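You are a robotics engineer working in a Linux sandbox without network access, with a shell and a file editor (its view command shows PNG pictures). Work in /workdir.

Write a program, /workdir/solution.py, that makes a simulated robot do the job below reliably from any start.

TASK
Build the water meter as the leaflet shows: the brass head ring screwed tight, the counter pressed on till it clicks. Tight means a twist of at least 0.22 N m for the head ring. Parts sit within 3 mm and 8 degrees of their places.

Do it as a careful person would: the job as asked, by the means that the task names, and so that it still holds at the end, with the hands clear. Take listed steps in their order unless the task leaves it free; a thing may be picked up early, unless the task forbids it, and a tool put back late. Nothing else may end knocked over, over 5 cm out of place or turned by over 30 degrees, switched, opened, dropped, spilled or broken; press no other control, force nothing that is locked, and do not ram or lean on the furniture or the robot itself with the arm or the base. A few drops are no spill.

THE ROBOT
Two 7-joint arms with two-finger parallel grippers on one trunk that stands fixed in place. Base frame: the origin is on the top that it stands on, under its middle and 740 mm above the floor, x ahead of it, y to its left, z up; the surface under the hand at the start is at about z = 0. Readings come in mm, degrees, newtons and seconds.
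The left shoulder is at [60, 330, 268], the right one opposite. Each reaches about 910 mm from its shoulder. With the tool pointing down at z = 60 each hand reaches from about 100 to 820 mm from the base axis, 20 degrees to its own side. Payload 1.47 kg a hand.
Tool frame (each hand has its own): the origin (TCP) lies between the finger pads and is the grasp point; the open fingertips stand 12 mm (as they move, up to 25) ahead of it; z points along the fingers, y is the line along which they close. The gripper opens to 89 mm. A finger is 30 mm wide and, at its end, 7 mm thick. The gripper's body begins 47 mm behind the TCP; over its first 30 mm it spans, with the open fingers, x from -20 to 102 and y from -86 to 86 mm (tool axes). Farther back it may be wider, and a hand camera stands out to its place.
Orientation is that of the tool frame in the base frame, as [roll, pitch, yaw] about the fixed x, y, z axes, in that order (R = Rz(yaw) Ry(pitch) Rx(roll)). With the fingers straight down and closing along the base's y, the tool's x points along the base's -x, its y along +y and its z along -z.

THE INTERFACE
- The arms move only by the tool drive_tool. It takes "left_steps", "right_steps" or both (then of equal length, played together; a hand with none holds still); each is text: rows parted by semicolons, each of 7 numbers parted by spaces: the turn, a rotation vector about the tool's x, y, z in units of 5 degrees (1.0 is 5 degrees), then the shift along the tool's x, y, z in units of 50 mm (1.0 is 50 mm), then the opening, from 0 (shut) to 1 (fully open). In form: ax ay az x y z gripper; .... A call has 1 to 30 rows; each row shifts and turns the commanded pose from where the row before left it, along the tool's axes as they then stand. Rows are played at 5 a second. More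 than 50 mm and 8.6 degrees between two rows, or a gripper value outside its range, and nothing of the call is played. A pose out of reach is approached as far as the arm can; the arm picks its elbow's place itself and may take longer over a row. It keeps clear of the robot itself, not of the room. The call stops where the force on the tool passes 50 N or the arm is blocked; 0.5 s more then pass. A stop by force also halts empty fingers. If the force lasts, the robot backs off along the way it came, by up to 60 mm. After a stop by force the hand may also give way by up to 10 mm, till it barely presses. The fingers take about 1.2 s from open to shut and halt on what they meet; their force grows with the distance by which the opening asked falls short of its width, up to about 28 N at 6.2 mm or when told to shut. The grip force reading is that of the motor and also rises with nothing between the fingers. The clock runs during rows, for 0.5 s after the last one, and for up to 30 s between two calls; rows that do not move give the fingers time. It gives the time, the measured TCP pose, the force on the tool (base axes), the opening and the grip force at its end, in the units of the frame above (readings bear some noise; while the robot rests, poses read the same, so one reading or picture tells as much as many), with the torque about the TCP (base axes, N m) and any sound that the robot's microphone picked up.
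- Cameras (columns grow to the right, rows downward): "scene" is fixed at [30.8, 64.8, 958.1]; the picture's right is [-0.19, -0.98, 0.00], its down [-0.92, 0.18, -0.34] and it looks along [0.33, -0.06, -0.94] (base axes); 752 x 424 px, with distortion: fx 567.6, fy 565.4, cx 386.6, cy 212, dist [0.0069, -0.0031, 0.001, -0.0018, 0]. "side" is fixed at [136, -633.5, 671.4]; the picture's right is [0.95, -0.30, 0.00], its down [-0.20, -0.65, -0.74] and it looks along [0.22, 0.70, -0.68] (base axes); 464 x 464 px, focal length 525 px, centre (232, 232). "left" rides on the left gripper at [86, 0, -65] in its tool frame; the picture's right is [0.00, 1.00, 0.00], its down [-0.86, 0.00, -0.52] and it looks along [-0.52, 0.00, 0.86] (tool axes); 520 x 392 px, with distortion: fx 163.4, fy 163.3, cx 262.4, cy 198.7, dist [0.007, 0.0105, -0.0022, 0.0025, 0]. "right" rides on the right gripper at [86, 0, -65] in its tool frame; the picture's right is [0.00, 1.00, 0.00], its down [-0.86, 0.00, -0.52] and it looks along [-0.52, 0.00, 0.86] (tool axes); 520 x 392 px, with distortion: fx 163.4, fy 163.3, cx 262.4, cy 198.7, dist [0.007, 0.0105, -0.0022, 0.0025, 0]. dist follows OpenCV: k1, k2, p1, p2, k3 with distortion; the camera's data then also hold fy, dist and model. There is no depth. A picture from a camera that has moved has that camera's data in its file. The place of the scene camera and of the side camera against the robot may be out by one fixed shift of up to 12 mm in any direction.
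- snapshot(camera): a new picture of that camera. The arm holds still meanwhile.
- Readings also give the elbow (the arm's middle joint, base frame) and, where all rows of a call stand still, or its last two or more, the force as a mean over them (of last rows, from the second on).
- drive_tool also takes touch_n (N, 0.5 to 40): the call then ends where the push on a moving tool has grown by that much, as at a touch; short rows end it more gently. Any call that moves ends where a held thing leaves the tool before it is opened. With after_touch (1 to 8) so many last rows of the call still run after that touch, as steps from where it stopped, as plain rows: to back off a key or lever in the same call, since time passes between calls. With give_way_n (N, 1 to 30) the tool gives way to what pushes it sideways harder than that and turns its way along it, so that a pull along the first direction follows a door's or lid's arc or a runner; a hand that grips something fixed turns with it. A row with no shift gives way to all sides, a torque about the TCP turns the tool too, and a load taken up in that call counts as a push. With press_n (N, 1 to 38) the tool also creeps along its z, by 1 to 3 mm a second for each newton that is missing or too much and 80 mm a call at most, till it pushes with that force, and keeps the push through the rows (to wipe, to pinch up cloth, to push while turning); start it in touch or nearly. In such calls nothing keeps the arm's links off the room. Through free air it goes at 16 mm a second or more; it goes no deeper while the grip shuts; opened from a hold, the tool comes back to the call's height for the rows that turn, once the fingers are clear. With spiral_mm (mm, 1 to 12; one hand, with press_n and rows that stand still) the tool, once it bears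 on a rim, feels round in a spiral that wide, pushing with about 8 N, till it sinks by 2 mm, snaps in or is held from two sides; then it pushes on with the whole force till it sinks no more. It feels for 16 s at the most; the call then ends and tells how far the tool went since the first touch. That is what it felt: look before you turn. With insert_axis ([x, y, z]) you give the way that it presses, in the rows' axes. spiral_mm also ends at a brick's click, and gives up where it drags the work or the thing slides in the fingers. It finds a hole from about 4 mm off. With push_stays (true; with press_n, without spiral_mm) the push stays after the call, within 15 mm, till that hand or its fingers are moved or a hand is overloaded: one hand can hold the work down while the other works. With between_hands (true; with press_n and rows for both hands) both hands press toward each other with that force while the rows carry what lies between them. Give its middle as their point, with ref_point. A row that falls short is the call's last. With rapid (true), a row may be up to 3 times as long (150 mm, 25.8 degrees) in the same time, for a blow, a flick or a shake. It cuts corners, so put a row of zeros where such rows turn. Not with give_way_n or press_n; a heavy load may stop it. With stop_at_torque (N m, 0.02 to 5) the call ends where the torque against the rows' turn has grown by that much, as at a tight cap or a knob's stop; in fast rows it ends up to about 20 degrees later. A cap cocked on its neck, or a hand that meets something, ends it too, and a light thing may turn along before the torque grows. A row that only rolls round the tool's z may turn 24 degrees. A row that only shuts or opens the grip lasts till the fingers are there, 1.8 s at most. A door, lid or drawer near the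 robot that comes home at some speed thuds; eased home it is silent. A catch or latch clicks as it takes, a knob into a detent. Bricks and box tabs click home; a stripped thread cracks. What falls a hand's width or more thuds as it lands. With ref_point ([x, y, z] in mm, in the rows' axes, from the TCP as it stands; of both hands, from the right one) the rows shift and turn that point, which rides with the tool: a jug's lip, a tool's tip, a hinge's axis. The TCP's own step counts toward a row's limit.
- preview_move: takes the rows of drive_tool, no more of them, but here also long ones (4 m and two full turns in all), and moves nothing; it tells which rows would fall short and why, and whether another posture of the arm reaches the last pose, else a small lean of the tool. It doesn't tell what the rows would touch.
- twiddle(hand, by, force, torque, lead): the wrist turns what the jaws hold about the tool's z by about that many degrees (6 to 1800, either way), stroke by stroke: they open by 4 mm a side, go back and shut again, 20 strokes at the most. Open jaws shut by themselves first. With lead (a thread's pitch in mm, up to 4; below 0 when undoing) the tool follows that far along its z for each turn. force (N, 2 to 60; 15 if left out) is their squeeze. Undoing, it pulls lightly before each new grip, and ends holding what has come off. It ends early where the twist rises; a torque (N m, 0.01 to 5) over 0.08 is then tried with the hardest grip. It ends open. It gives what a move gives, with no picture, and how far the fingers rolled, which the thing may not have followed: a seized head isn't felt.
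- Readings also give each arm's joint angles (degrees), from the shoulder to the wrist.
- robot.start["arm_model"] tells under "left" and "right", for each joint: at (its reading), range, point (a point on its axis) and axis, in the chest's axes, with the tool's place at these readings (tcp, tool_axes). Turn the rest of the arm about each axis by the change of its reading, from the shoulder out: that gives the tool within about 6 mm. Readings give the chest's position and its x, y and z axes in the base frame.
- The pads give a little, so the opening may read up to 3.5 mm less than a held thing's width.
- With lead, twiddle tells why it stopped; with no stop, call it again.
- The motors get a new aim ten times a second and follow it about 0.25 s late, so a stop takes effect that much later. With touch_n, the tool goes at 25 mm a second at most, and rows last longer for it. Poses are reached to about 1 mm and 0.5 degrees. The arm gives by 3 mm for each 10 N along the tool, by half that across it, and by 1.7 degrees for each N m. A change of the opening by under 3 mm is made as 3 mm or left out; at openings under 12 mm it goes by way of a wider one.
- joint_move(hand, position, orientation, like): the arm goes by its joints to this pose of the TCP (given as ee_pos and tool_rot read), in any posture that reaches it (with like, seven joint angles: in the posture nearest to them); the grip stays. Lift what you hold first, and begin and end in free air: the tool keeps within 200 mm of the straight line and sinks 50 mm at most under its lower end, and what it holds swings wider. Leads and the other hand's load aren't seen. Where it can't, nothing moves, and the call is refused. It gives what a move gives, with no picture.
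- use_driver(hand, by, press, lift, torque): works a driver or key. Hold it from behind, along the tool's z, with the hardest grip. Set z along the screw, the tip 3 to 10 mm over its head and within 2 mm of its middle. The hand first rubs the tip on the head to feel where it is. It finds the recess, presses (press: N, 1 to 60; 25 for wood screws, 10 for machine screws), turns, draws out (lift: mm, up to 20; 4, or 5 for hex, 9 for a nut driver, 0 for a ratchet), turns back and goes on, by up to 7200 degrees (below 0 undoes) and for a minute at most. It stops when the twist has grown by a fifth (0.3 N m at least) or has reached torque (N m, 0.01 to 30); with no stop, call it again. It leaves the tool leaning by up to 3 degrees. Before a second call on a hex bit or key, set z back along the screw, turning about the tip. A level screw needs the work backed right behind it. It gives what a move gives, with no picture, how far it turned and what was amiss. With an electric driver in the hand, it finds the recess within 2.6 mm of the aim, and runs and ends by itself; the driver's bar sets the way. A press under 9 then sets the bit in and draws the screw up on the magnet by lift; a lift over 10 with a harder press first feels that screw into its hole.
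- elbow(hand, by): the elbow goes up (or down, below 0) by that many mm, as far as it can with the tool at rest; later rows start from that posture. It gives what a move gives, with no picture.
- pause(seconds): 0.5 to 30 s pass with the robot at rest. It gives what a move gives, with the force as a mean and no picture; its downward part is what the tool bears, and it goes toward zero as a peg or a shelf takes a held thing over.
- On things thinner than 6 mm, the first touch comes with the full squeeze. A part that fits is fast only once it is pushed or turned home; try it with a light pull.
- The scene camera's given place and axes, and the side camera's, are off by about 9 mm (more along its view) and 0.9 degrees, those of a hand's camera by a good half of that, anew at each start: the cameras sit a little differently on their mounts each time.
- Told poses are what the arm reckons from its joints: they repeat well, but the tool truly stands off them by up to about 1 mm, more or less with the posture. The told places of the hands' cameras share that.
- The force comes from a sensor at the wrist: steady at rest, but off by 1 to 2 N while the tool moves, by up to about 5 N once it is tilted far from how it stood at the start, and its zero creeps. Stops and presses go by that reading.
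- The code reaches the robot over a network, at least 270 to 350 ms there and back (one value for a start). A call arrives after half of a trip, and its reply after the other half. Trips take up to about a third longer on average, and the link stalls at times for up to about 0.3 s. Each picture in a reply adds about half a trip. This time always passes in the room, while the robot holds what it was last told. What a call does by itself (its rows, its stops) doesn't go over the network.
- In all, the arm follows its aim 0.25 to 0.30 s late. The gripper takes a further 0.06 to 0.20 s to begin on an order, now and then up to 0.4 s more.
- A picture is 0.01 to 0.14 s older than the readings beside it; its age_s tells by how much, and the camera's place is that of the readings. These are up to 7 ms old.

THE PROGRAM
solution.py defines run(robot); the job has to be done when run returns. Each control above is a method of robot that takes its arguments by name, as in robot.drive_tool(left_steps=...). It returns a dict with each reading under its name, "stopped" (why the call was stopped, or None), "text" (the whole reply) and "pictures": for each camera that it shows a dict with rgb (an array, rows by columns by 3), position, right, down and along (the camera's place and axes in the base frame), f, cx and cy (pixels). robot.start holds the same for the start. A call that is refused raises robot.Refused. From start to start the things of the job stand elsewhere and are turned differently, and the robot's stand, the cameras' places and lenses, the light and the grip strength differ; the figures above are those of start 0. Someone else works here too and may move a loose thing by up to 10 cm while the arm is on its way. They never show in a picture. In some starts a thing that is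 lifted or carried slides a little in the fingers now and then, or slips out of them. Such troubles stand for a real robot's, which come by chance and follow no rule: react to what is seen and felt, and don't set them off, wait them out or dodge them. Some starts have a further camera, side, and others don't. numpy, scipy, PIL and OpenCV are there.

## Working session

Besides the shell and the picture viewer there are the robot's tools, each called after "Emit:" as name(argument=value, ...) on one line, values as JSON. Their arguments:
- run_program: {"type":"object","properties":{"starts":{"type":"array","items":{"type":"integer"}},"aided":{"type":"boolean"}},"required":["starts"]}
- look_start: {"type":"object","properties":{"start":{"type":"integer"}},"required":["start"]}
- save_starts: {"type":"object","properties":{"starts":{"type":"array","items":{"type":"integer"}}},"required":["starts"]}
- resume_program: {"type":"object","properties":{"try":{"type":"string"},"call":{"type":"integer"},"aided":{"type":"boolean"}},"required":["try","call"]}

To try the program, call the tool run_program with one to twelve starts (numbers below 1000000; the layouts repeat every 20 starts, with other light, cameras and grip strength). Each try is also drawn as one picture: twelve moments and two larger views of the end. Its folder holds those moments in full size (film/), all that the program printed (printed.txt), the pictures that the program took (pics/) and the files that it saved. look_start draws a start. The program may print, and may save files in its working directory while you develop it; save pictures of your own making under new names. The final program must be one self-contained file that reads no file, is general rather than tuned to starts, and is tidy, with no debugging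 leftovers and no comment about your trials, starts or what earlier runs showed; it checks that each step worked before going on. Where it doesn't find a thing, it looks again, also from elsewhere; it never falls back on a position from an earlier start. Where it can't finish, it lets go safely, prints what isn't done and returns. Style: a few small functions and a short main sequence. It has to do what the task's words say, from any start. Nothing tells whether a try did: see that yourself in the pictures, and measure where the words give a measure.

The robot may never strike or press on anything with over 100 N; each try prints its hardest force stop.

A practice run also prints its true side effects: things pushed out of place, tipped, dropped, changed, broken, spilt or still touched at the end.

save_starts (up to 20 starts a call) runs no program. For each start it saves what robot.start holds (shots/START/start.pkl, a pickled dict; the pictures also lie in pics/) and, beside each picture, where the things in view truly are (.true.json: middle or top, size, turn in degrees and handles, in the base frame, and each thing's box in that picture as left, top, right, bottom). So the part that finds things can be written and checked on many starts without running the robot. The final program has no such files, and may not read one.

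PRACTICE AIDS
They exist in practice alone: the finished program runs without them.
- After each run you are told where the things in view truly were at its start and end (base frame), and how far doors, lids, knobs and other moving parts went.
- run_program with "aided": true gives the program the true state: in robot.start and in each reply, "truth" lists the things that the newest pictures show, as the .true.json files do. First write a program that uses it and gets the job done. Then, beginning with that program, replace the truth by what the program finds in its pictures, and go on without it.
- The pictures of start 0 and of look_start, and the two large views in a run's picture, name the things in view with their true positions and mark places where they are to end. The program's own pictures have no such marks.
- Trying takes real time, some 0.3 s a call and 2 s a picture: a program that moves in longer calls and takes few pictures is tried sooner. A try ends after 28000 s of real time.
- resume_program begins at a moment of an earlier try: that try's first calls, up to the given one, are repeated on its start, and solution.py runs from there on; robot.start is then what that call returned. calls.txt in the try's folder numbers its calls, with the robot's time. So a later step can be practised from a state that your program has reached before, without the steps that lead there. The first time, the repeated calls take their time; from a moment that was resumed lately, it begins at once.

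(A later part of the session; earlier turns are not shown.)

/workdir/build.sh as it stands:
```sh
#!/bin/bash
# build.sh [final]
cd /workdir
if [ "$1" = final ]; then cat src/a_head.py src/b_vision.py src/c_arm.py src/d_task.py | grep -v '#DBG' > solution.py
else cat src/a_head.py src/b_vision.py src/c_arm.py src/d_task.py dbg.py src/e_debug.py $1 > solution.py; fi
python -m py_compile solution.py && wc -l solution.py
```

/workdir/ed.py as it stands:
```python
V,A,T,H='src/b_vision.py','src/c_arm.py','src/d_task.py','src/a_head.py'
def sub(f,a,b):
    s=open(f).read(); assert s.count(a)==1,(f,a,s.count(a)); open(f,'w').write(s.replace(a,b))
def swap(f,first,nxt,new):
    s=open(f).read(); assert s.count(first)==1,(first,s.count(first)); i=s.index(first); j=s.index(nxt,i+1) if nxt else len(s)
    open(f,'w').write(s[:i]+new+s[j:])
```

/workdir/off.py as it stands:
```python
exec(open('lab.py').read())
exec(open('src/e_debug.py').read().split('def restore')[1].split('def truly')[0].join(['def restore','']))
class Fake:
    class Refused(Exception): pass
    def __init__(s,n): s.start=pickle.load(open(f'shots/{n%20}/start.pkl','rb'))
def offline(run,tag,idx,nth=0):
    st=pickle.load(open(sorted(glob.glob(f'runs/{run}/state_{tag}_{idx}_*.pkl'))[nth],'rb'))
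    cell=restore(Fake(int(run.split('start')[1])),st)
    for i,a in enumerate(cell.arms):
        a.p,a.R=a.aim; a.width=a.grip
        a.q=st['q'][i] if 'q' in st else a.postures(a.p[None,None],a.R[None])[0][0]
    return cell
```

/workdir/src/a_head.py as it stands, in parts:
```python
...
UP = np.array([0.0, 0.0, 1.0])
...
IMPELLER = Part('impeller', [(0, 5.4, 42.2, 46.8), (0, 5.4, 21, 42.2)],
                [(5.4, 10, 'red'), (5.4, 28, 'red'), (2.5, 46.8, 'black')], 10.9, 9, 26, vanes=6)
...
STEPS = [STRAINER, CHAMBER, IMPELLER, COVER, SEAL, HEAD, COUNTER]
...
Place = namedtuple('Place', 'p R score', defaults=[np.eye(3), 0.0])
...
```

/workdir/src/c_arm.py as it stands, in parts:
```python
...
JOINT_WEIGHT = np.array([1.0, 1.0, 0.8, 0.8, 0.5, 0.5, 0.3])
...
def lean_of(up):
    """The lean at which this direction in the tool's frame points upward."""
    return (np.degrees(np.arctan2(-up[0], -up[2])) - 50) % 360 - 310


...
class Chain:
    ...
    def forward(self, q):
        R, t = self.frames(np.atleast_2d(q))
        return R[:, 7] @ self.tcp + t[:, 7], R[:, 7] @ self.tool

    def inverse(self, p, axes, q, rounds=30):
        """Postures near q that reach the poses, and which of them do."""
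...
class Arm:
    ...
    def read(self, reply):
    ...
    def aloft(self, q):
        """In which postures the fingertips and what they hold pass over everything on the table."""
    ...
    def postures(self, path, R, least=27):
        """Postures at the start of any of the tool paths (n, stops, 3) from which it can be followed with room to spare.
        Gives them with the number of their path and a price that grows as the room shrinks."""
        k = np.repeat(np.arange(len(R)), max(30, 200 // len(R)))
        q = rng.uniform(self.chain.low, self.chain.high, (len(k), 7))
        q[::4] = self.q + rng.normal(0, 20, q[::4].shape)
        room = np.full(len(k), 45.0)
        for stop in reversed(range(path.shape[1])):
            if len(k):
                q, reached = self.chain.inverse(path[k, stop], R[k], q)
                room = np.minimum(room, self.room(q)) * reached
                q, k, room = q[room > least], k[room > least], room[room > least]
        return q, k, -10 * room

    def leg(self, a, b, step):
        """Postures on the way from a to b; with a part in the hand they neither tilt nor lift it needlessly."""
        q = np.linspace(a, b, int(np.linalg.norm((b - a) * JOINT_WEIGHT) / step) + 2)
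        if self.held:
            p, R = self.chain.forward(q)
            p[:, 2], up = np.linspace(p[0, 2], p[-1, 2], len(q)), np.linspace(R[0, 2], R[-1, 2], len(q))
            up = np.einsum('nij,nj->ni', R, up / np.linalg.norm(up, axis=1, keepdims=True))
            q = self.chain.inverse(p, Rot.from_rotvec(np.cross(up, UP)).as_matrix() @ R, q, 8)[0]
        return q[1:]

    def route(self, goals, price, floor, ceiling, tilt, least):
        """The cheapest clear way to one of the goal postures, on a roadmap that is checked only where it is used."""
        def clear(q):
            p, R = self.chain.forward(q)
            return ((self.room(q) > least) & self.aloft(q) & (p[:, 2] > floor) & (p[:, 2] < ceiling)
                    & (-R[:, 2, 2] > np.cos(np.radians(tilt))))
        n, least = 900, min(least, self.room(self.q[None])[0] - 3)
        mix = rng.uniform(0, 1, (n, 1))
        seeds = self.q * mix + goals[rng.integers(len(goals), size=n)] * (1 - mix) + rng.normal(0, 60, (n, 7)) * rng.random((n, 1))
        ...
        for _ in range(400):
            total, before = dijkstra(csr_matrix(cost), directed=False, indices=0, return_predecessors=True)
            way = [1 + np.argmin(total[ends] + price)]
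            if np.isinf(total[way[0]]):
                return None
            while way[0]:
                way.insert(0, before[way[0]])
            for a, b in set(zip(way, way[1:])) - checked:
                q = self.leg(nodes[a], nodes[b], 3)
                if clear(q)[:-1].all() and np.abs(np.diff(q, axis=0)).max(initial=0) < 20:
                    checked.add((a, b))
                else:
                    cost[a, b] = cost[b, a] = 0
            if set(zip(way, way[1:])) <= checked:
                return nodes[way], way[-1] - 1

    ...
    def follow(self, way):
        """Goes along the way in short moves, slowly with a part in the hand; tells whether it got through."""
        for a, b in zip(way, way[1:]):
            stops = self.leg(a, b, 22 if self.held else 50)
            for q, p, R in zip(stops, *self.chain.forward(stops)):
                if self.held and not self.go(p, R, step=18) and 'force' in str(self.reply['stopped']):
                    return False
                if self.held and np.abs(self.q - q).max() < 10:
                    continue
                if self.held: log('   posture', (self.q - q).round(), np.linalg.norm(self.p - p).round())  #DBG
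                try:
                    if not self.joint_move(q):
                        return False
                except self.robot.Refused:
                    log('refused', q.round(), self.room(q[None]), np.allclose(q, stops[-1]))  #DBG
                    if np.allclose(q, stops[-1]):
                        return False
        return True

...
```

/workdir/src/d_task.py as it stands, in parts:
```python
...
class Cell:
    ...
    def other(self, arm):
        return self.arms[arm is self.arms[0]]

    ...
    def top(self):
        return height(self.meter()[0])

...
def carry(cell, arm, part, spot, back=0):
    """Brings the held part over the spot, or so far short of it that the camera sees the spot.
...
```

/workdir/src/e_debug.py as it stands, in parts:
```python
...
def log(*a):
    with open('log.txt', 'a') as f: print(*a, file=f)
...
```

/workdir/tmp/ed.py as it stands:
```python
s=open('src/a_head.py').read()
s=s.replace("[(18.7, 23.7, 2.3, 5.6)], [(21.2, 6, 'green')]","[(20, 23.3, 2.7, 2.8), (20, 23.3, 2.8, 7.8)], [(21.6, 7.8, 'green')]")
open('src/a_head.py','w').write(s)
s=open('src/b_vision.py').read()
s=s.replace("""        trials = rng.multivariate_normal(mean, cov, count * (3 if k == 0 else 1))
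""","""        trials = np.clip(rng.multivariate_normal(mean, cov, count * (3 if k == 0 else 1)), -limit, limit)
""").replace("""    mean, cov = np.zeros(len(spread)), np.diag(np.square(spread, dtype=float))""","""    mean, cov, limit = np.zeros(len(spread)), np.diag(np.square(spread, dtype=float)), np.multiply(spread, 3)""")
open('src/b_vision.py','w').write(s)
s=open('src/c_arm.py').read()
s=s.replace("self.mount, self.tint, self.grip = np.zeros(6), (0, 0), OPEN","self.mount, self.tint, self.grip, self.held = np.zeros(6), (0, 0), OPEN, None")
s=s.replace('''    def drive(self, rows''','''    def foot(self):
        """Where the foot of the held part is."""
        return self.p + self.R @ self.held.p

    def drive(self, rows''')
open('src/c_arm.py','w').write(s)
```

```bash
cd /workdir && cat ua.py; ls runs/058_start2/state_* runs/072_start9/state_* | head -50 | xargs -n1 basename | tr '\n' ' '
```

```text
exec(open('off.py').read())
import time
res=[]
for run in ['058_start2','058_start4','058_start7','059_start11','059_start13','059_start17','061_start25']:
  for idx in range(7):
    try: cell=offline(run,'grip',idx)
    except IndexError: continue
    part=STEPS[idx]; place=cell.places[part.name]
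    arm=min(cell.arms,key=lambda a:np.linalg.norm(a.p-place.p))
    arm.held=Place((place.p-arm.p)@arm.R, arm.R.T); arm.width=part.width
    p=arm.p+UP*(max(cell.top(),55)+15-place.p[2]); arm.q=arm.chain.inverse(p[None],arm.R[None],arm.q[None])[0][0]; arm.p=p; arm.aim=(p,arm.R)
    arm.rise=lambda *a,**k:None
    out={}
    def follow(way):
        Q=np.vstack([arm.leg(a,b,5) for a,b in zip(way,way[1:])]); p,R=arm.chain.forward(Q)
        out.update(n=len(way),tilt=np.degrees(np.arccos(np.clip((R@arm.held.R[:,2])[:,2],-1,1))).max(),z=(p+R@arm.held.p)[:,2].max(),d=np.linalg.norm(np.diff(p,axis=0),axis=1).sum(),dq=np.abs(way[-1]-way[0]).max()); return True
    arm.follow=follow; t=time.time()
    carry(cell,arm,cell.centre+UP*part.seat,back=40)
    print(run,idx,{k:round(v) for k,v in out.items()},round(time.time()-t,1))
state_build_0_45.pkl state_build_1_128.pkl state_build_2_201.pkl state_build_3_258.pkl state_build_4_314.pkl state_build_5_387.pkl state_build_6_559.pkl state_fasten_0_128.pkl state_fasten_1_201.pkl state_fasten_2_258.pkl state_fasten_3_314.pkl state_fasten_4_387.pkl state_fasten_5_451.pkl state_fasten_6_613.pkl state_grip_0_98.pkl state_grip_1_149.pkl state_grip_2_230.pkl state_grip_3_280.pkl state_grip_4_351.pkl state_grip_5_414.pkl state_grip_6_581.pkl state_lower_0_114.pkl state_lower_1_171.pkl state_lower_2_245.pkl state_lower_3_303.pkl state_lower_4_366.pkl state_lower_5_431.pkl state_lower_6_598.pkl state_build_0_118.pkl state_build_0_46.pkl state_build_1_213.pkl state_build_1_253.pkl state_build_2_469.pkl state_build_3_536.pkl state_build_4_615.pkl state_build_5_727.pkl state_build_6_900.pkl state_fasten_0_213.pkl state_fasten_1_469.pkl state_fasten_2_536.pkl state_fasten_3_615.pkl state_fasten_4_727.pkl state_fasten_5_789.pkl state_fasten_6_958.pkl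 state_grip_0_183.pkl state_grip_0_99.pkl state_grip_1_240.pkl state_grip_1_429.pkl state_grip_2_497.pkl state_grip_3_560.pkl 
```

```bash
cd /workdir && cat > e1.py <<'E'
from ed import *
swap(A,'    def leg(','    def route(','''    def leg(self, a, b):
        """Postures on the way from a to b; with a part in the hand they neither tilt nor lift it, if that can be helped."""
        q = np.linspace(a, b, int(np.linalg.norm((b - a) * JOINT_WEIGHT) / 3) + 2)
        if self.held:
            p, R = self.chain.forward(q)
            p[:, 2], up = np.linspace(p[0, 2], p[-1, 2], len(q)), np.linspace(R[0, 2], R[-1, 2], len(q))
            up = np.einsum('nij,nj->ni', R, up / np.linalg.norm(up, axis=1, keepdims=True))
            level = self.chain.inverse(p, Rot.from_rotvec(np.cross(up, UP)).as_matrix() @ R, q, 8)[0]
            q = level if np.abs(np.diff(level, axis=0)).max() < 20 else q
        return q[1:]

''')
sub(A,'''                q = self.leg(nodes[a], nodes[b], 3)
                if clear(q)[:-1].all() and np.abs(np.diff(q, axis=0)).max(initial=0) < 20:
''','''                if clear(self.leg(nodes[a], nodes[b]))[:-1].all():
''')
sub(A,"stops = self.leg(a, b, 22 if self.held else 50)","stops = self.leg(a, b)[::-7 if self.held else -16][::-1]")
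sub(A,"        return q, k, -10 * room","        return q, k, 150 * (q[:, 5] < 0) - 10 * room")
sub(A,"Gives them with the number of their path and a price that grows as the room shrinks.","Gives them with the number of their path and a price that grows as the room shrinks or the wrist is flipped.")
E
python e1.py && cat > ua.py <<'E'
exec(open('off.py').read())
import time
for run in sys.argv[1:]:
  line_=[]
  for idx in range(7):
   for nth in range(len(glob.glob(f'runs/{run}/state_grip_{idx}_*'))):
    cell=offline(run,'grip',idx,nth)
    part=STEPS[idx]; place=cell.places[part.name]
    arm=min(cell.arms,key=lambda a:np.linalg.norm(a.p-place.p))
    arm.held=Place((place.p-arm.p)@arm.R, arm.R.T); arm.width=part.width
    if abs(lean_of(arm.held.R[:,2]))>60: continue
    p=arm.p+UP*(max(cell.top(),55)+15-place.p[2]); arm.q=arm.chain.inverse(p[None],arm.R[None],arm.q[None])[0][0]; arm.p=p; arm.aim=(p,arm.R)
    arm.rise=lambda *a,**k:None
    out={}
    def follow(way):
        Q=np.vstack([arm.leg(a,b) for a,b in zip(way,way[1:])]); p,R=arm.chain.forward(Q)
        out.update(n=len(way),t=np.degrees(np.arccos(np.clip((R@arm.held.R[:,2])[:,2],-1,1))).max(),z=(p+R@arm.held.p)[:,2].max(),d=np.linalg.norm(np.diff(p,axis=0),axis=1).sum()); return True
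    arm.follow=follow; t=time.time(); log=lambda *a:line_.append('!')
    try: carry(cell,arm,part,cell.centre+UP*part.seat,back=40)
    except Stuck as e: out={str(e):0}
    line_.append(f"{idx}{'F' if arm.q[5]<0 else ''}:"+' '.join(f'{k}{v:.0f}' for k,v in out.items()))
  print(run,' | '.join(line_))
E
python ua.py 072_start25 072_start11 072_start9 072_start18 058_start4 058_start7 059_start13 059_start17
```

```text
072_start25 0F:n8 t44 z177 d2207 | ! | 1F:n2 t44 z155 d606 | 1:n2 t0 z70 d250 | 2F:n2 t15 z135 d359 | ! | 2F:n2 t44 z149 d530 | 2F:n2 t15 z128 d308 | ! | 2F:n2 t45 z149 d544 | 2F:n2 t20 z172 d353 | ! | 2F:n2 t44 z147 d568
072_start11 0:n2 t0 z70 d149 | 1:n2 t0 z70 d255 | ! | 2F:n2 t14 z118 d270 | 2F:n2 t13 z117 d249 | ! | 2F:n2 t23 z194 d369 | 2F:n2 t0 z79 d200 | 3F:n2 t0 z88 d125 | 4:n2 t0 z98 d290 | 5:n2 t0 z98 d358 | 6:n2 t0 z98 d214
072_start9 0:n2 t0 z70 d79 | 0:n2 t0 z70 d285 | 1:n2 t0 z70 d189 | 1:n2 t0 z70 d138 | 2:n2 t0 z79 d169 | 3:n2 t0 z88 d142 | 4F:n2 t0 z98 d415 | 5F:n2 t0 z98 d271 | 6F:n2 t0 z98 d175
072_start18 0:n2 t0 z70 d193 | 1:n2 t0 z70 d302 | 2:n2 t0 z79 d206 | 3:n2 t0 z88 d163 | 4F:n2 t0 z98 d160 | ! | 5F:n2 t35 z261 d481 | 6F:n2 t0 z98 d262
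058_start4 0F:n2 t20 z105 d399 | 1:n2 t0 z70 d197 | ! | 2F:n6 t16 z217 d1729 | 3F:n2 t0 z88 d125 | 4:n2 t0 z98 d360 | 5F:n2 t0 z98 d198 | 6F:n2 t0 z98 d323 | 6F:n2 t0 z98 d321 | 6F:n2 t0 z98 d384
058_start7 ! | ! | 0F:n9 t50 z248 d2336 | 1:n2 t0 z70 d277 | 2F:a place is out of reach0 | 3:n2 t0 z88 d219 | 4:n2 t0 z98 d162 | 5:n2 t0 z98 d330 | 6:n2 t0 z98 d349
059_start13 0F:n2 t0 z70 d181 | 1F:n2 t0 z70 d288 | 2F:n2 t0 z79 d185 | 3F:n2 t0 z88 d105 | 4F:n2 t35 z146 d516 | 5:n2 t0 z98 d244 | 6:n2 t0 z98 d278
059_start17 0:n2 t0 z70 d135 | 1:n2 t0 z70 d218 | 2F:n2 t0 z79 d288 | 3F:n2 t0 z88 d226 | 4:n2 t0 z98 d180 | 5F:n2 t0 z98 d236 | 6F:n2 t0 z98 d282
```

```bash
cd /workdir && sed -i 's/return q, k, 150 \* (q\[:, 5\] < 0) - 10 \* room/return q, k, 400 * (q[:, 5] < 0) - 10 * room/' src/c_arm.py && cat > ul.py <<'E'
exec(open('off.py').read())
cell=offline('058_start7','grip',2); part=IMPELLER; place=cell.places[part.name]
arm=min(cell.arms,key=lambda a:np.linalg.norm(a.p-place.p))
arm.held=Place((place.p-arm.p)@arm.R, arm.R.T); arm.width=part.width
print(arm.held,lean_of(arm.held.R[:,2]),arm.q,cell.centre,cell.front,place, cell.other(arm).p)
def travel(goals,price,floor,tilt): print(len(goals),floor,tilt,arm.aloft(goals).sum() if len(goals) else 0)
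arm.travel=travel
carry(cell,arm,part,cell.centre+UP*part.seat,back=40)
E
python ul.py
```

```text
Place(p=array([ 0.72, -0.21, 64.13]), R=array([[-0.64, -0.77, -0.  ],
       [-0.77,  0.64, -0.  ],
       [ 0.  ,  0.  , -1.  ]]), score=0.0) 0.0 [122.5   -9.81 -49.96 155.23 165.72 -31.92 135.15] [237.03 -15.95   0.  ] 454.9015868775967 Place(p=array([135.61, 155.05,   0.6 ]), R=array([[ 0.93,  0.36,  0.  ],
       [-0.36,  0.93,  0.  ],
       [ 0.  ,  0.  ,  1.  ]]), score=np.float64(2.0477963460782287)) [ 290. -490.  270.]
423 134.92617922586703 30.0 423
```

```bash
cd /workdir && ./build.sh
```

```text
1231 solution.py
```

Emit:
run_program(starts=[11,25,100,101,102,103,104,106], aided=true)

```text
start 11: the program ran to its end; ended at 2507 s after 1352 calls; force stops 0; side effects: none; picture: runs/073_start11/film.png
truly, at the start (base frame, mm): water meter body middle [290.0, 9.0, 22.0], turned -165.0 degrees; strainer basket middle [250.0, 194.0, 22.0], turned 69.0 degrees; measuring chamber middle [345.0, 324.0, 26.0], turned -100.0 degrees; impeller middle [204.0, 234.0, 29.0], turned -10.0 degrees; chamber cover middle [329.0, 180.0, 18.0], turned -94.0 degrees; sealing ring middle [240.0, -321.0, 9.0], turned -76.0 degrees; head ring middle [385.0, -365.0, 22.0], turned 18.0 degrees; counter middle [363.0, -234.0, 17.0], turned -63.0 degrees; water meter leaflet middle [579.0, 24.0, 133.0], turned -90.0 degrees; meter insert tray middle [293.0, 238.0, 6.0], turned -94.0 degrees; meter head tray middle [302.0, -296.0, 6.0], turned -78.0 degrees
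truly, at the end (base frame, mm): water meter body middle [290.0, 9.0, 22.0], turned -165.0 degrees; strainer basket middle [290.0, 9.0, 37.0], turned 39.0 degrees; measuring chamber middle [291.0, 10.0, 43.0], turned -142.0 degrees; impeller middle [153.0, 161.0, 10.0], turned -66.0 degrees; chamber cover middle [325.0, 181.0, 18.0], turned -94.0 degrees; sealing ring middle [240.0, -321.0, 9.0], turned -76.0 degrees; head ring middle [385.0, -365.0, 22.0], turned 18.0 degrees; counter middle [363.0, -234.0, 17.0], turned -63.0 degrees; meter head tray middle [302.0, -296.0, 6.0], turned -78.0 degrees; meter insert tray middle [289.0, 239.0, 6.0], turned -94.0 degrees
Setback: the impeller does not go in.
Setback: the impeller is not to be found.
Setback: the impeller is not to be found.
Setback: the impeller is not to be found.
Setback: the impeller is not to be found.
Setback: the impeller is not to be found.
Not done: impeller, chamber cover, sealing ring, head ring, counter

start 25: the program ran to its end; ended at 1206 s after 672 calls; force stops 0; side effects: none; picture: runs/073_start25/film.png
truly, at the start (base frame, mm): water meter body middle [267.0, -72.0, 22.0], turned -34.0 degrees; strainer basket middle [129.0, 239.0, 17.0], turned -65.0 degrees; measuring chamber middle [281.0, 209.0, 26.0], turned -171.0 degrees; impeller middle [227.0, 238.0, 29.0], turned -73.0 degrees; chamber cover middle [312.0, 134.0, 18.0], turned 110.0 degrees; sealing ring middle [161.0, -328.0, 9.0], turned -107.0 degrees; head ring middle [242.0, -224.0, 22.0], turned 109.0 degrees; counter middle [279.0, -381.0, 17.0], turned 77.0 degrees; water meter leaflet middle [553.0, -119.0, 133.0], turned -94.0 degrees; meter insert tray middle [286.0, 162.0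, 6.0], turned -89.0 degrees; meter head tray middle [241.0, -313.0, 6.0], turned -93.0 degrees
truly, at the end (base frame, mm): water meter body middle [267.0, -72.0, 22.0], turned -34.0 degrees; measuring chamber middle [267.0, -71.0, 42.0], turned -133.0 degrees; impeller middle [268.0, -71.0, 50.0], turned 13.0 degrees; chamber cover middle [267.0, -71.0, 70.0], turned 74.0 degrees; sealing ring middle [267.0, -72.0, 48.0], turned 164.0 degrees; head ring middle [267.0, -72.0, 54.0], turned 126.0 degrees; counter middle [267.0, -71.0, 83.0], turned 138.0 degrees; meter head tray middle [241.0, -313.0, 6.0], turned -93.0 degrees; meter insert tray middle [285.0, 161.0, 6.0], turned -89.0 degrees
Setback: the strainer basket slipped out.
Setback: the sealing ring has shifted in the fingers.
Setback: the head ring slipped out.
The meter is built.

start 100: the program ran to its end; ended at 735 s after 375 calls; force stops 0; side effects: none; picture: runs/073_start100/film.png
truly, at the start (base frame, mm): water meter body middle [340.0, -20.0, 22.0], turned -6.0 degrees; strainer basket middle [168.0, 192.0, 17.0], turned -122.0 degrees; measuring chamber middle [401.0, 205.0, 26.0], turned 39.0 degrees; impeller middle [259.0, 354.0, 24.0], turned 165.0 degrees; chamber cover middle [359.0, 323.0, 18.0], turned 143.0 degrees; sealing ring middle [150.0, -196.0, 4.0], turned -17.0 degrees; head ring middle [334.0, -249.0, 22.0], turned -119.0 degrees; counter middle [327.0, -329.0, 17.0], turned 171.0 degrees; meter insert tray middle [320.0, 220.0, 6.0], turned -90.0 degrees; water meter leaflet middle [607.0, 82.0, 133.0], turned -87.0 degrees; meter head tray middle [362.0, -283.0, 6.0], turned -97.0 degrees
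truly, at the end (base frame, mm): water meter body middle [339.0, -20.0, 22.0], turned -6.0 degrees; strainer basket middle [340.0, -21.0, 36.0], turned -83.0 degrees; measuring chamber middle [340.0, -21.0, 42.0], turned -31.0 degrees; impeller middle [340.0, -20.0, 50.0], turned 94.0 degrees; chamber cover middle [339.0, -21.0, 70.0], turned 92.0 degrees; sealing ring middle [339.0, -21.0, 48.0], turned -116.0 degrees; head ring middle [339.0, -20.0, 54.0], turned -141.0 degrees; counter middle [339.0, -21.0, 83.0], turned -129.0 degrees; meter head tray middle [362.0, -283.0, 6.0], turned -97.0 degrees; meter insert tray middle [320.0, 220.0, 6.0], turned -90.0 degrees
The meter is built.

start 101: the program ran to its end; ended at 2357 s after 1318 calls; force stops 0; side effects: none; picture: runs/073_start101/film.png
truly, at the start (base frame, mm): water meter body middle [256.0, 232.0, 22.0], turned 167.0 degrees; strainer basket middle [62.0, 460.0, 17.0], turned -57.0 degrees; measuring chamber middle [290.0, 374.0, 26.0], turned -134.0 degrees; impeller middle [182.0, 406.0, 29.0], turned 47.0 degrees; chamber cover middle [411.0, 353.0, 13.0], turned 132.0 degrees; sealing ring middle [220.0, 9.0, 9.0], turned 20.0 degrees; head ring middle [299.0, -141.0, 22.0], turned 161.0 degrees; counter middle [377.0, -123.0, 17.0], turned 27.0 degrees; water meter leaflet middle [562.0, 254.0, 133.0], turned -93.0 degrees; meter insert tray middle [270.0, 470.0, 6.0], turned -90.0 degrees; meter head tray middle [289.0, -55.0, 6.0], turned -81.0 degrees
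truly, at the end (base frame, mm): water meter body middle [256.0, 232.0, 22.0], turned 167.0 degrees; strainer basket middle [255.0, 231.0, 37.0], turned 62.0 degrees; measuring chamber middle [255.0, 231.0, 43.0], turned -114.0 degrees; impeller middle [219.0, 305.0, 17.0], turned -27.0 degrees; chamber cover middle [411.0, 353.0, 13.0], turned 132.0 degrees; sealing ring middle [220.0, 9.0, 9.0], turned 20.0 degrees; head ring middle [299.0, -141.0, 22.0], turned 161.0 degrees; counter middle [377.0, -123.0, 17.0], turned 27.0 degrees; meter insert tray middle [270.0, 470.0, 6.0], turned -90.0 degrees; water meter leaflet middle [562.0, 254.0, 133.0], turned -93.0 degrees
Setback: the impeller slipped out.
Setback: the impeller is not to be found.
Setback: the impeller is not to be found.
Setback: the fingers met something on the way to the impeller.
Setback: the impeller is not to be found.
Setback: the impeller is not to be found.
Not done: impeller, chamber cover, sealing ring, head ring, counter

start 102: the program ran to its end; ended at 680 s after 346 calls; force stops 0; side effects: none; picture: runs/073_start102/film.png
truly, at the start (base frame, mm): water meter body middle [267.0, -64.0, 22.0], turned 94.0 degrees; strainer basket middle [271.0, 210.0, 22.0], turned 70.0 degrees; measuring chamber middle [317.0, 77.0, 26.0], turned -71.0 degrees; impeller middle [91.0, 98.0, 24.0], turned 140.0 degrees; chamber cover middle [409.0, 134.0, 18.0], turned -121.0 degrees; sealing ring middle [271.0, -258.0, 9.0], turned -96.0 degrees; head ring middle [382.0, -360.0, 22.0], turned -116.0 degrees; counter middle [343.0, -245.0, 17.0], turned -22.0 degrees; water meter leaflet middle [578.0, 21.0, 133.0], turned -85.0 degrees; meter head tray middle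 [313.0, -318.0, 6.0], turned -96.0 degrees; meter insert tray middle [320.0, 170.0, 6.0], turned -90.0 degrees
truly, at the end (base frame, mm): water meter body middle [267.0, -64.0, 22.0], turned 94.0 degrees; strainer basket middle [267.0, -64.0, 36.0], turned 31.0 degrees; measuring chamber middle [266.0, -65.0, 42.0], turned -79.0 degrees; impeller middle [267.0, -65.0, 50.0], turned -111.0 degrees; chamber cover middle [267.0, -65.0, 70.0], turned -98.0 degrees; sealing ring middle [267.0, -64.0, 48.0], turned -109.0 degrees; head ring middle [267.0, -64.0, 54.0], turned -77.0 degrees; counter middle [267.0, -65.0, 83.0], turned 31.0 degrees; meter head tray middle [313.0, -318.0, 6.0], turned -96.0 degrees; meter insert tray middle [320.0, 170.0, 6.0], turned -90.0 degrees
The meter is built.

start 103: the program ran to its end; ended at 1021 s after 539 calls; force stops 0; side effects: none; picture: runs/073_start103/film.png
truly, at the start (base frame, mm): water meter body middle [353.0, -117.0, 22.0], turned -163.0 degrees; strainer basket middle [279.0, 51.0, 22.0], turned -88.0 degrees; measuring chamber middle [340.0, 121.0, 26.0], turned -20.0 degrees; impeller middle [119.0, 46.0, 24.0], turned -71.0 degrees; chamber cover middle [393.0, 5.0, 18.0], turned -138.0 degrees; sealing ring middle [255.0, -316.0, 9.0], turned -55.0 degrees; head ring middle [375.0, -395.0, 22.0], turned -26.0 degrees; counter middle [294.0, -438.0, 17.0], turned -49.0 degrees; meter insert tray middle [325.0, 107.0, 6.0], turned -88.0 degrees; water meter leaflet middle [615.0, -216.0, 133.0], turned -88.0 degrees; meter head tray middle [313.0, -386.0, 6.0], turned -91.0 degrees
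truly, at the end (base frame, mm): water meter body middle [353.0, -117.0, 22.0], turned -163.0 degrees; strainer basket middle [353.0, -117.0, 36.0], turned -103.0 degrees; measuring chamber middle [352.0, -118.0, 42.0], turned -50.0 degrees; impeller middle [352.0, -118.0, 50.0], turned -129.0 degrees; chamber cover middle [353.0, -117.0, 70.0], turned -50.0 degrees; sealing ring middle [353.0, -117.0, 48.0], turned -96.0 degrees; head ring middle [353.0, -117.0, 54.0], turned 30.0 degrees; counter middle [353.0, -117.0, 83.0], turned 5.0 degrees; meter head tray middle [313.0, -386.0, 6.0], turned -91.0 degrees
Setback: the arm finds no way.
Setback: the chamber cover has moved.
Setback: the sealing ring has shifted in the fingers.
The meter is built.

start 104: the program ran to its end; ended at 982 s after 539 calls; force stops 0; side effects: none; picture: runs/073_start104/film.png
truly, at the start (base frame, mm): water meter body middle [267.0, -13.0, 22.0], turned -165.0 degrees; strainer basket middle [181.0, 300.0, 22.0], turned 56.0 degrees; measuring chamber middle [275.0, 214.0, 26.0], turned -22.0 degrees; impeller middle [-20.0, 202.0, 24.0], turned 165.0 degrees; chamber cover middle [300.0, 124.0, 18.0], turned -112.0 degrees; sealing ring middle [36.0, -222.0, 4.0], turned 47.0 degrees; head ring middle [333.0, -210.0, 22.0], turned 38.0 degrees; counter middle [253.0, -361.0, 17.0], turned 31.0 degrees; water meter leaflet middle [513.0, -85.0, 133.0], turned -93.0 degrees; meter head tray middle [280.0, -281.0, 6.0], turned -91.0 degrees; meter insert tray middle [245.0, 213.0, 6.0], turned -89.0 degrees
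truly, at the end (base frame, mm): water meter body middle [267.0, -13.0, 22.0], turned -165.0 degrees; strainer basket middle [266.0, -13.0, 36.0], turned 96.0 degrees; measuring chamber middle [267.0, -13.0, 42.0], turned -95.0 degrees; impeller middle [266.0, -14.0, 50.0], turned -27.0 degrees; chamber cover middle [266.0, -13.0, 70.0], turned -125.0 degrees; sealing ring middle [267.0, -13.0, 48.0], turned -51.0 degrees; head ring middle [267.0, -13.0, 54.0], turned -41.0 degrees; counter middle [266.0, -13.0, 83.0], turned 71.0 degrees; meter head tray middle [280.0, -281.0, 6.0], turned -91.0 degrees; meter insert tray middle [245.0, 213.0, 6.0], turned -89.0 degrees
Setback: the measuring chamber has moved.
The meter is built.

start 106: the program ran to its end; ended at 851 s after 440 calls; force stops 0; side effects: none; picture: runs/073_start106/film.png
truly, at the start (base frame, mm): water meter body middle [200.0, -50.0, 22.0], turned -172.0 degrees; strainer basket middle [38.0, 195.0, 17.0], turned -140.0 degrees; measuring chamber middle [302.0, 303.0, 26.0], turned 110.0 degrees; impeller middle [231.0, 215.0, 29.0], turned 13.0 degrees; chamber cover middle [336.0, 214.0, 18.0], turned -166.0 degrees; sealing ring middle [34.0, -219.0, 4.0], turned -31.0 degrees; head ring middle [321.0, -209.0, 22.0], turned -88.0 degrees; counter middle [218.0, -174.0, 17.0], turned 136.0 degrees; water meter leaflet middle [572.0, 13.0, 133.0], turned -89.0 degrees; meter insert tray middle [295.0, 207.0, 6.0], turned -83.0 degrees; meter head tray middle [278.0, -260.0, 6.0], turned -88.0 degrees
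truly, at the end (base frame, mm): water meter body middle [201.0, -49.0, 22.0], turned -172.0 degrees; strainer basket middle [201.0, -50.0, 36.0], turned 30.0 degrees; measuring chamber middle [202.0, -50.0, 42.0], turned 70.0 degrees; impeller middle [201.0, -50.0, 50.0], turned -30.0 degrees; chamber cover middle [201.0, -49.0, 70.0], turned -116.0 degrees; sealing ring middle [201.0, -49.0, 48.0], turned -101.0 degrees; head ring middle [201.0, -49.0, 54.0], turned -133.0 degrees; counter middle [201.0, -49.0, 83.0], turned -164.0 degrees; meter head tray middle [278.0, -260.0, 6.0], turned -88.0 degrees; meter insert tray middle [295.0, 207.0, 6.0], turned -83.0 degrees
Setback: the strainer basket slipped out.
The meter is built.
```

```bash
cd /workdir && cat > lg.sh <<'E'
#!/bin/bash
# lg.sh RUN FROMPATTERN NLINES [exclude]
grep -v -E "${4:-survey|mount|down}" runs/$1/log.txt | sed -E 's/ +/ /g; s/ F \[[^]]*\]//; s/stopped in row [0-9]+ \((left|right) hand\): //' | cut -c1-170 | awk -v p="$2" '$0~p{f=1} f' | head -$3
E
chmod +x lg.sh; ./lg.sh 073_start11 "mark build impeller" 75
```

```text
== mark build impeller 210.8
v013 find impeller q 1.38 p [204.1 236. 3. ] t 0 err [ 0.1 2. -2.6] tt 0
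approach left tried 6 trouble 775.0 1424.0 price 462.0 [ 0. 0. -1.] [ -0. -0. -24.89] room [67.82] [-86. 15. 130. 145. 163. -46. 147.] 99.0
v015 level impeller q 1.55 p [204.1 233.8 6.5] t 0 err [ 0.1 -0.2 0.9] tt 0 [1.41 1.71] 1.06
v016 level impeller q 1.54 p [203.9 234.2 5.8] t 0 err [-0.1 0.2 0.2] tt 0 [1.43 1.74 1.66] 1.04
== mark grip impeller 257.7
no route 0
 posture [-13. -9. 8. -1. 11. 4. -14.] 1.0
 posture [ 2. -12. -8. -2. 12. 7. -12.] 1.0
v017 same impeller q 0.85 p [324.9 30.2 78.7] t 1 err [0.8 1. 4.1] tt 0
v017 slid impeller q 1.18 p [329.4 32.6 76.7] t 10 err [2.1 1.6 1.8] tt 0
v017 meter body q 1.49 p [291.2 10. 0. ] t 0 err [1.2 1. 0. ] tt 0
no route 0
 posture [ -3. 11. 8. 0. -8. -10. 2.] 1.0
 posture [ 2. 39. 18. -18. 44. -41. -66.] 1.0
refused [ -6. -0. 74. 131. 60. 6. 88.] [109.91] False
 posture [ 11. 64. 21. -26. 70. -85. -95.] 1.0
refused [ -6. -14. 72. 136. 41. 27. 77.] [99.17] False
 posture [ 15. 79. 17. -25. 96. -127. -106.] 1.0
refused [ -6. -28. 69. 142. 23. 49. 66.] [84.84] True
 posture [ -1. 16. 10. -6. 10. -14. -21.] 1.0
v018 same impeller q 1.04 p [330. 3.4 79.1] t 1 err [ 3. -0.6 1.5] tt 9
v018 slid impeller q 1.11 p [324.4 4.4 79.5] t 8 err [ 0.4 -0.1 1.7] tt 9
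v018 meter body q 1.41 p [291.2 9.6 0. ] t 0 err [1.2 0.6 0. ] tt 0
== mark lower impeller 321.9
 miss 42.8
 * 323.8 left [295.4 7.7 128.4] w 10.9 "touch
 miss 36.9
 miss 28.9
v019 same impeller q 0.72 p [329.6 23.1 78. ] t 1 err [ 9.6 4.2 -3.6] tt 31
v019 slid impeller q 1.06 p [319.3 19.1 77.2] t 20 err [ 6.7 2.8 -5.8] tt 31
v019 meter body q 1.37 p [291. 9.5 0. ] t 0 err [1. 0.5 0. ] tt 0
v020 same impeller q 1.01 p [327.3 22.7 78.6] t 1 err [ 8.4 3.7 -3. ] tt 12
v020 slid impeller q 1.04 p [328.7 23.4 78.4] t 2 err [ 9.1 4.3 -3.2] tt 12
v020 meter body q 1.31 p [289.4 9.3 0. ] t 0 err [-0.6 0.3 0. ] tt 0
== mark lower impeller 364.1
 miss 42.4
 * 366.1 left [280.8 7.7 127.3] w 10.9 "touch
 miss 34.0
 miss 30.5
v021 same impeller q 0.80 p [327.3 24.8 78.2] t 1 err [12.3 5.8 -5.5] tt 19
v021 slid impeller q 1.01 p [323.3 23.3 78.5] t 6 err [10.6 5.1 -5.3] tt 19
v021 meter body q 1.36 p [289.6 9.6 0. ] t 0 err [-0.4 0.6 0. ] tt 0
== mark lower impeller 398.4
 miss 43.1
 * 400.7 left [279.9 6.6 126.7] w 10.9 "touch
 miss 33.4
 miss 28.2
STUCK the impeller does not go in
 posture [-10. -9. 10. -0. 12. 3. -10.] 1.0
 posture [-14. -6. 14. -0. 10. 1. -9.] 0.0
 posture [-16. -3. 16. -0. 9. 1. -7.] 1.0
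 posture [-19. -2. 18. -0. 10. -0. -9.] 1.0
 posture [-20. 1. 20. 1. 11. -2. -10.] 1.0
 posture [-18. 5. 18. 1. 12. -5. -11.] 0.0
 posture [-14. 8. 12. 1. 10. -7. -11.] 0.0
 * 446.2 left [212.4 227. 66.1] w 10.9 "touch
 * 448.8 left [212.4 227. 66.2] w 10.9 "touch
 true release ([216.0, 223.0, 31.0], [4.0, 58.0], 31) tcp [212.4 227. 66.2] w 10.9 28.4
== mark build impeller 455.0
v022 seated impeller q 0.01 p [292.4 12.6 30.4] t 0 err [ 90.4 -226.4 37.8] tt 89
v023 find impeller q 0.48 p [191.6 238.5 3. ] t 0 err [-10.4 -0.5 10.4] tt 89
v024 find impeller q 0.47 p [200.3 241.2 3. ] t 0 err [-1.7 2.2 10.4] tt 89
v027 find impeller q 0.45 p [202.2 244.4 3. ] t 0 err [ 0.2 5.4 10.4] tt 89
STUCK the impeller is not to be found
== mark build impeller 703.5
v030 seated impeller q 0.01 p [287.8 11.7 28.1] t 0 err [ 85.8 -227.3 35.5] tt 89
v031 find impeller q 1.12 p [217. 220.9 6. ] t 80 err [-1.5 -2. -6. ] tt 89
v034 rests impeller q 0.82 p [221.6 226. 17.3] t 89 err [1. 1.2 1.6] tt 89 4 [-0.79 0.61 0.01]
approach left tried 9 trouble 1288.0 4288.0 price 838.0 [-0.27 0.21 -0.94] [ -0. -0. -21.21] room [81.28] [ -4. -22. 41. 156. 14. 63. 166.] 79.0
v036 level impeller q 0.90 p [222.2 226.2 17.4] t 89 err [1.6 1.4 1.6] tt 89 [0.99 1.21] 1.27
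v036 tilted impeller q 1.14 p [220. 223.5 16.7] t 86 err [0.7 0.1 2.1] tt 89
v037 level impeller q 1.11 p [220. 223.5 16.7] t 86 err [0.7 0.1 2.2] tt 89 [0.99 1.19 1.14] 1.0
== mark grip impeller 868.4
 * 889.0 left [212.4 237.7 117.1] w 0.0 'the held thing left the tool
```

```bash
cd /workdir && ./lg.sh 073_start101 "mark build impeller" 75
```

```text
== mark build impeller 221.4
v013 find impeller q 1.24 p [182.4 405.1 3. ] t 0 err [ 0.4 -0.9 -2.6] tt 0
approach left tried 7 trouble 993.0 1857.0 price 625.0 [ 0. -0. -1.] [ -0. -0. -24.89] room [99.93] [ 12. -18. -36. 150. 165. -46. -102.] 66.0
v015 level impeller q 1.84 p [182.8 406.9 5.4] t 0 err [ 0.8 0.9 -0.2] tt 0 [1.79 2.01] 1.1
v016 level impeller q 1.82 p [182.9 407.5 6.2] t 0 err [0.9 1.5 0.6] tt 0 [1.78 2.01 1.83] 1.03
== mark grip impeller 271.4
 * 282.5 left [221. 341.6 142.3] w 0.0 'the held thing left the tool
 posture [-15. 4. 10. -1. 7. 2. -11.] 1.0
STUCK the impeller slipped out
== mark build impeller 288.8
v018 seated impeller q 0.02 p [258.7 231.1 24.5] t 0 err [ 39.7 -73.9 30.9] tt 73
v019 find impeller q 1.09 p [227. 330.7 19.2] t 94 err [1.8 3.2 0.6] tt 73
v022 rests impeller q 0.58 p [229.2 327.2 12.8] t 91 err [ 3.5 -0.2 -4.8] tt 73 4 [-0.29 -0.96 -0.03]
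v023 find impeller q 1.12 p [218.1 321.2 49.9] t 176 err [ 0.7 15.3 9.5] tt 73
v026 rests impeller q 0.53 p [230.9 325.4 17.3] t 89 err [ 1. -0.3 0.9] tt 73 4 [-0.47 -0.88 0.03]
v027 find impeller q 1.03 p [227.7 318.9 53.2] t 178 err [ 8.5 12.9 12.8] tt 73
v030 rests impeller q 0.59 p [230.9 327.4 12.9] t 84 err [ 0.4 2.2 -1.6] tt 73 4 [-0.49 -0.86 0.1 ]
v032 find impeller q 0.44 p [ -93.8 -619.6 0.5] t 72 err [-291.9 -917. -9.3] tt 73
v033 find impeller q 0.46 p [ -87.9 -623.6 -3.6] t 72 err [-286. -921. -13.4] tt 73
v034 find impeller q 1.10 p [214.4 322.4 47.6] t 167 err [ 0.6 17.2 7.8] tt 73
v037 rests impeller q 0.55 p [237.3 327.6 18.4] t 91 err [5.9 2.7 1.1] tt 73 4 [-0.53 -0.85 -0.01]
v038 find impeller q 1.10 p [230.4 315.6 51.2] t 169 err [ 7. 10.5 11.3] tt 73
v041 rests impeller q 0.51 p [232.4 327.5 14.3] t 88 err [ 0.8 2.8 -1.8] tt 73 4 [-0.54 -0.84 0.04]
v041 find impeller q 0.43 p [-108.8 8.4 9. ] t 83 err [-320.6 -274.5 -5.1] tt 73
v042 find impeller q 1.13 p [232.2 325.1 17.8] t 93 err [-0.2 0.9 -0.6] tt 73
v045 rests impeller q 0.65 p [232. 325. 13.3] t 84 err [ 0.6 0.4 -1.1] tt 73 4 [-0.53 -0.84 0.11]
v048 find impeller q 0.68 p [188.5 300.7 25.8] t 105 err [-10.8 6.8 2.8] tt 73
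v049 find impeller q 0.71 p [207.7 322.3 20.1] t 97 err [10.8 9.9 0.4] tt 73
STUCK the impeller is not to be found
== mark build impeller 817.9
v050 seated impeller q 0.02 p [258.6 231.1 21.5] t 0 err [ 39.6 -73.9 27.9] tt 73
v051 find impeller q 1.18 p [234. 321.8 23.2] t 108 err [-1.5 1.7 -1. ] tt 73
v054 rests impeller q 0.59 p [232.1 324.9 14.5] t 93 err [-2.6 2.6 -3.6] tt 73 4 [-0.67 -0.74 -0.05]
v055 find impeller q 1.17 p [212.9 306. 45.6] t 168 err [-1.8 -1.3 5.7] tt 73
v058 rests impeller q 0.59 p [229.4 332.5 15.6] t 87 err [ 1.9 5.7 -0.3] tt 73 4 [-0.36 -0.93 0.05]
v062 find impeller q 0.41 p [ -83.9 -617.2 3.2] t 72 err [-281.9 -914.7 -6.7] tt 73
refused [ 36. 105. -125. 167. 34. 100. -119.] [42.18] True
v063 find impeller q 1.14 p [219.2 325.3 50.7] t 173 err [ 1.7 18. 10.4] tt 73
v066 rests impeller q 0.53 p [236.2 329.3 23.4] t 106 err [-1.4 11.6 -0. ] tt 73 4 [-0.8 -0.54 -0.27]
v067 find impeller q 0.99 p [227.5 318.6 48.7] t 175 err [ 8.4 11.4 8.4] tt 73
v070 rests impeller q 0.54 p [232.1 328.5 18. ] t 90 err [1.8 3. 1.1] tt 73 4 [-0.48 -0.88 0.01]
refused [ 77. 75. -166. 170. 24. 93. -130.] [31.8] True
STUCK the impeller is not to be found
== mark build impeller 1238.7
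no route 0
no route 1
v075 seated impeller q 0.02 p [260.3 234.2 21.5] t 0 err [ 41.3 -70.8 27.9] tt 73
v076 find impeller q 1.14 p [216.8 323.3 47. ] t 171 err [-1.2 14.9 6.9] tt 73
v079 rests impeller q 0.61 p [235.1 325.9 16.6] t 88 err [3.7 1.1 0.5] tt 73 4 [-0.53 -0.85 0.04]
v080 find impeller q 1.05 p [232.3 322. 19.2] t 95 err [-1.3 -1.2 0.2] tt 73
refused [ 57. 109. -121. 172. 58. 143. -8.] [31.18] True
refused [ 57. 109. -121. 172. 58. 143. -8.] [31.18] True
refused [ 57. 109. -121. 172. 58. 143. -8.] [31.18] True
refused [ -2. -14. -56. 160. -163. -48. -139.] [31.18] True
refused [ 57. 109. -121. 172. 58. 143. -8.] [31.18] True
refused [ 57. 109. -121. 172. 58. 143. -8.] [31.18] True
v082 rests impeller q 0.75 p [230.5 323.9 13.9] t 85 err [-1.4 -0.5 -1.1] tt 73 3 [-0.55 -0.83 0.09]
approach left tried 9 trouble 1467.0 4467.0 price 1244.0 [ 0.14 0.22 -0.97] [ -0. -0. -18.57] room [51.01] [ 63. -27. -16. 163. 151. -51. 125.] 99.0
v084 level impeller q 0.84 p [238. 327.8 14.7] t 85 err [ 6.1 3.4 -0.3] tt 73 [1.43 1.24] 1.54
v084 tilted impeller q 1.30 p [231.7 326. 9.2] t 71 err [ 2.4 1.3 -0.3] tt 73
 * 1478.0 left [221.1 306.5 41.3] w 40.0 "touch
 * 1480.6 left [221. 306.5 41.3] w 40.0 "touch
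STUCK the fingers met something on the way to the impeller
== mark build impeller 1484.1
v085 seated impeller q 0.02 p [260.3 232.5 28.8] t 0 err [ 41.3 -72.5 35.2] tt 73
v086 find impeller q 1.24 p [234.8 323.1 21.1] t 98 err [0.1 1. 1. ] tt 73
v089 rests impeller q 0.56 p [231.5 325.5 14.6] t 85 err [ 0.4 0.5 -0.4] tt 73 4 [-0.51 -0.85 0.09]
v090 find impeller q 1.12 p [233. 327.9 3.2] t 72 err [ 4.4 2.8 -6.6] tt 73
v093 rests impeller q 0.57 p [232.4 327.7 4.7] t 72 err [ 3.8 2.7 -5.1] tt 73 4 [-0.41 -0.86 0.31]
v094 find impeller q 0.51 p [ -76.3 -661.5 1.3] t 72 err [-275.4 -956.4 -8.5] tt 73
v094 find impeller q 0.46 p [ -60. -622.2 0.3] t 72 err [-257.1 -922.8 -9.5] tt 73
v094 find impeller q 0.40 p [ -99.1 -624.8 0.1] t 73 err [-296.4 -924.3 -10.1] tt 73
v098 find impeller q 1.11 p [231.8 328.1 4. ] t 73 err [ 3. 3. -6.1] tt 73
refused [ 56. 108. -120. 171. 59. 143. -8.] [34.47] True
refused [ 56. 108. -120. 171. 59. 143. -8.] [34.47] True
```

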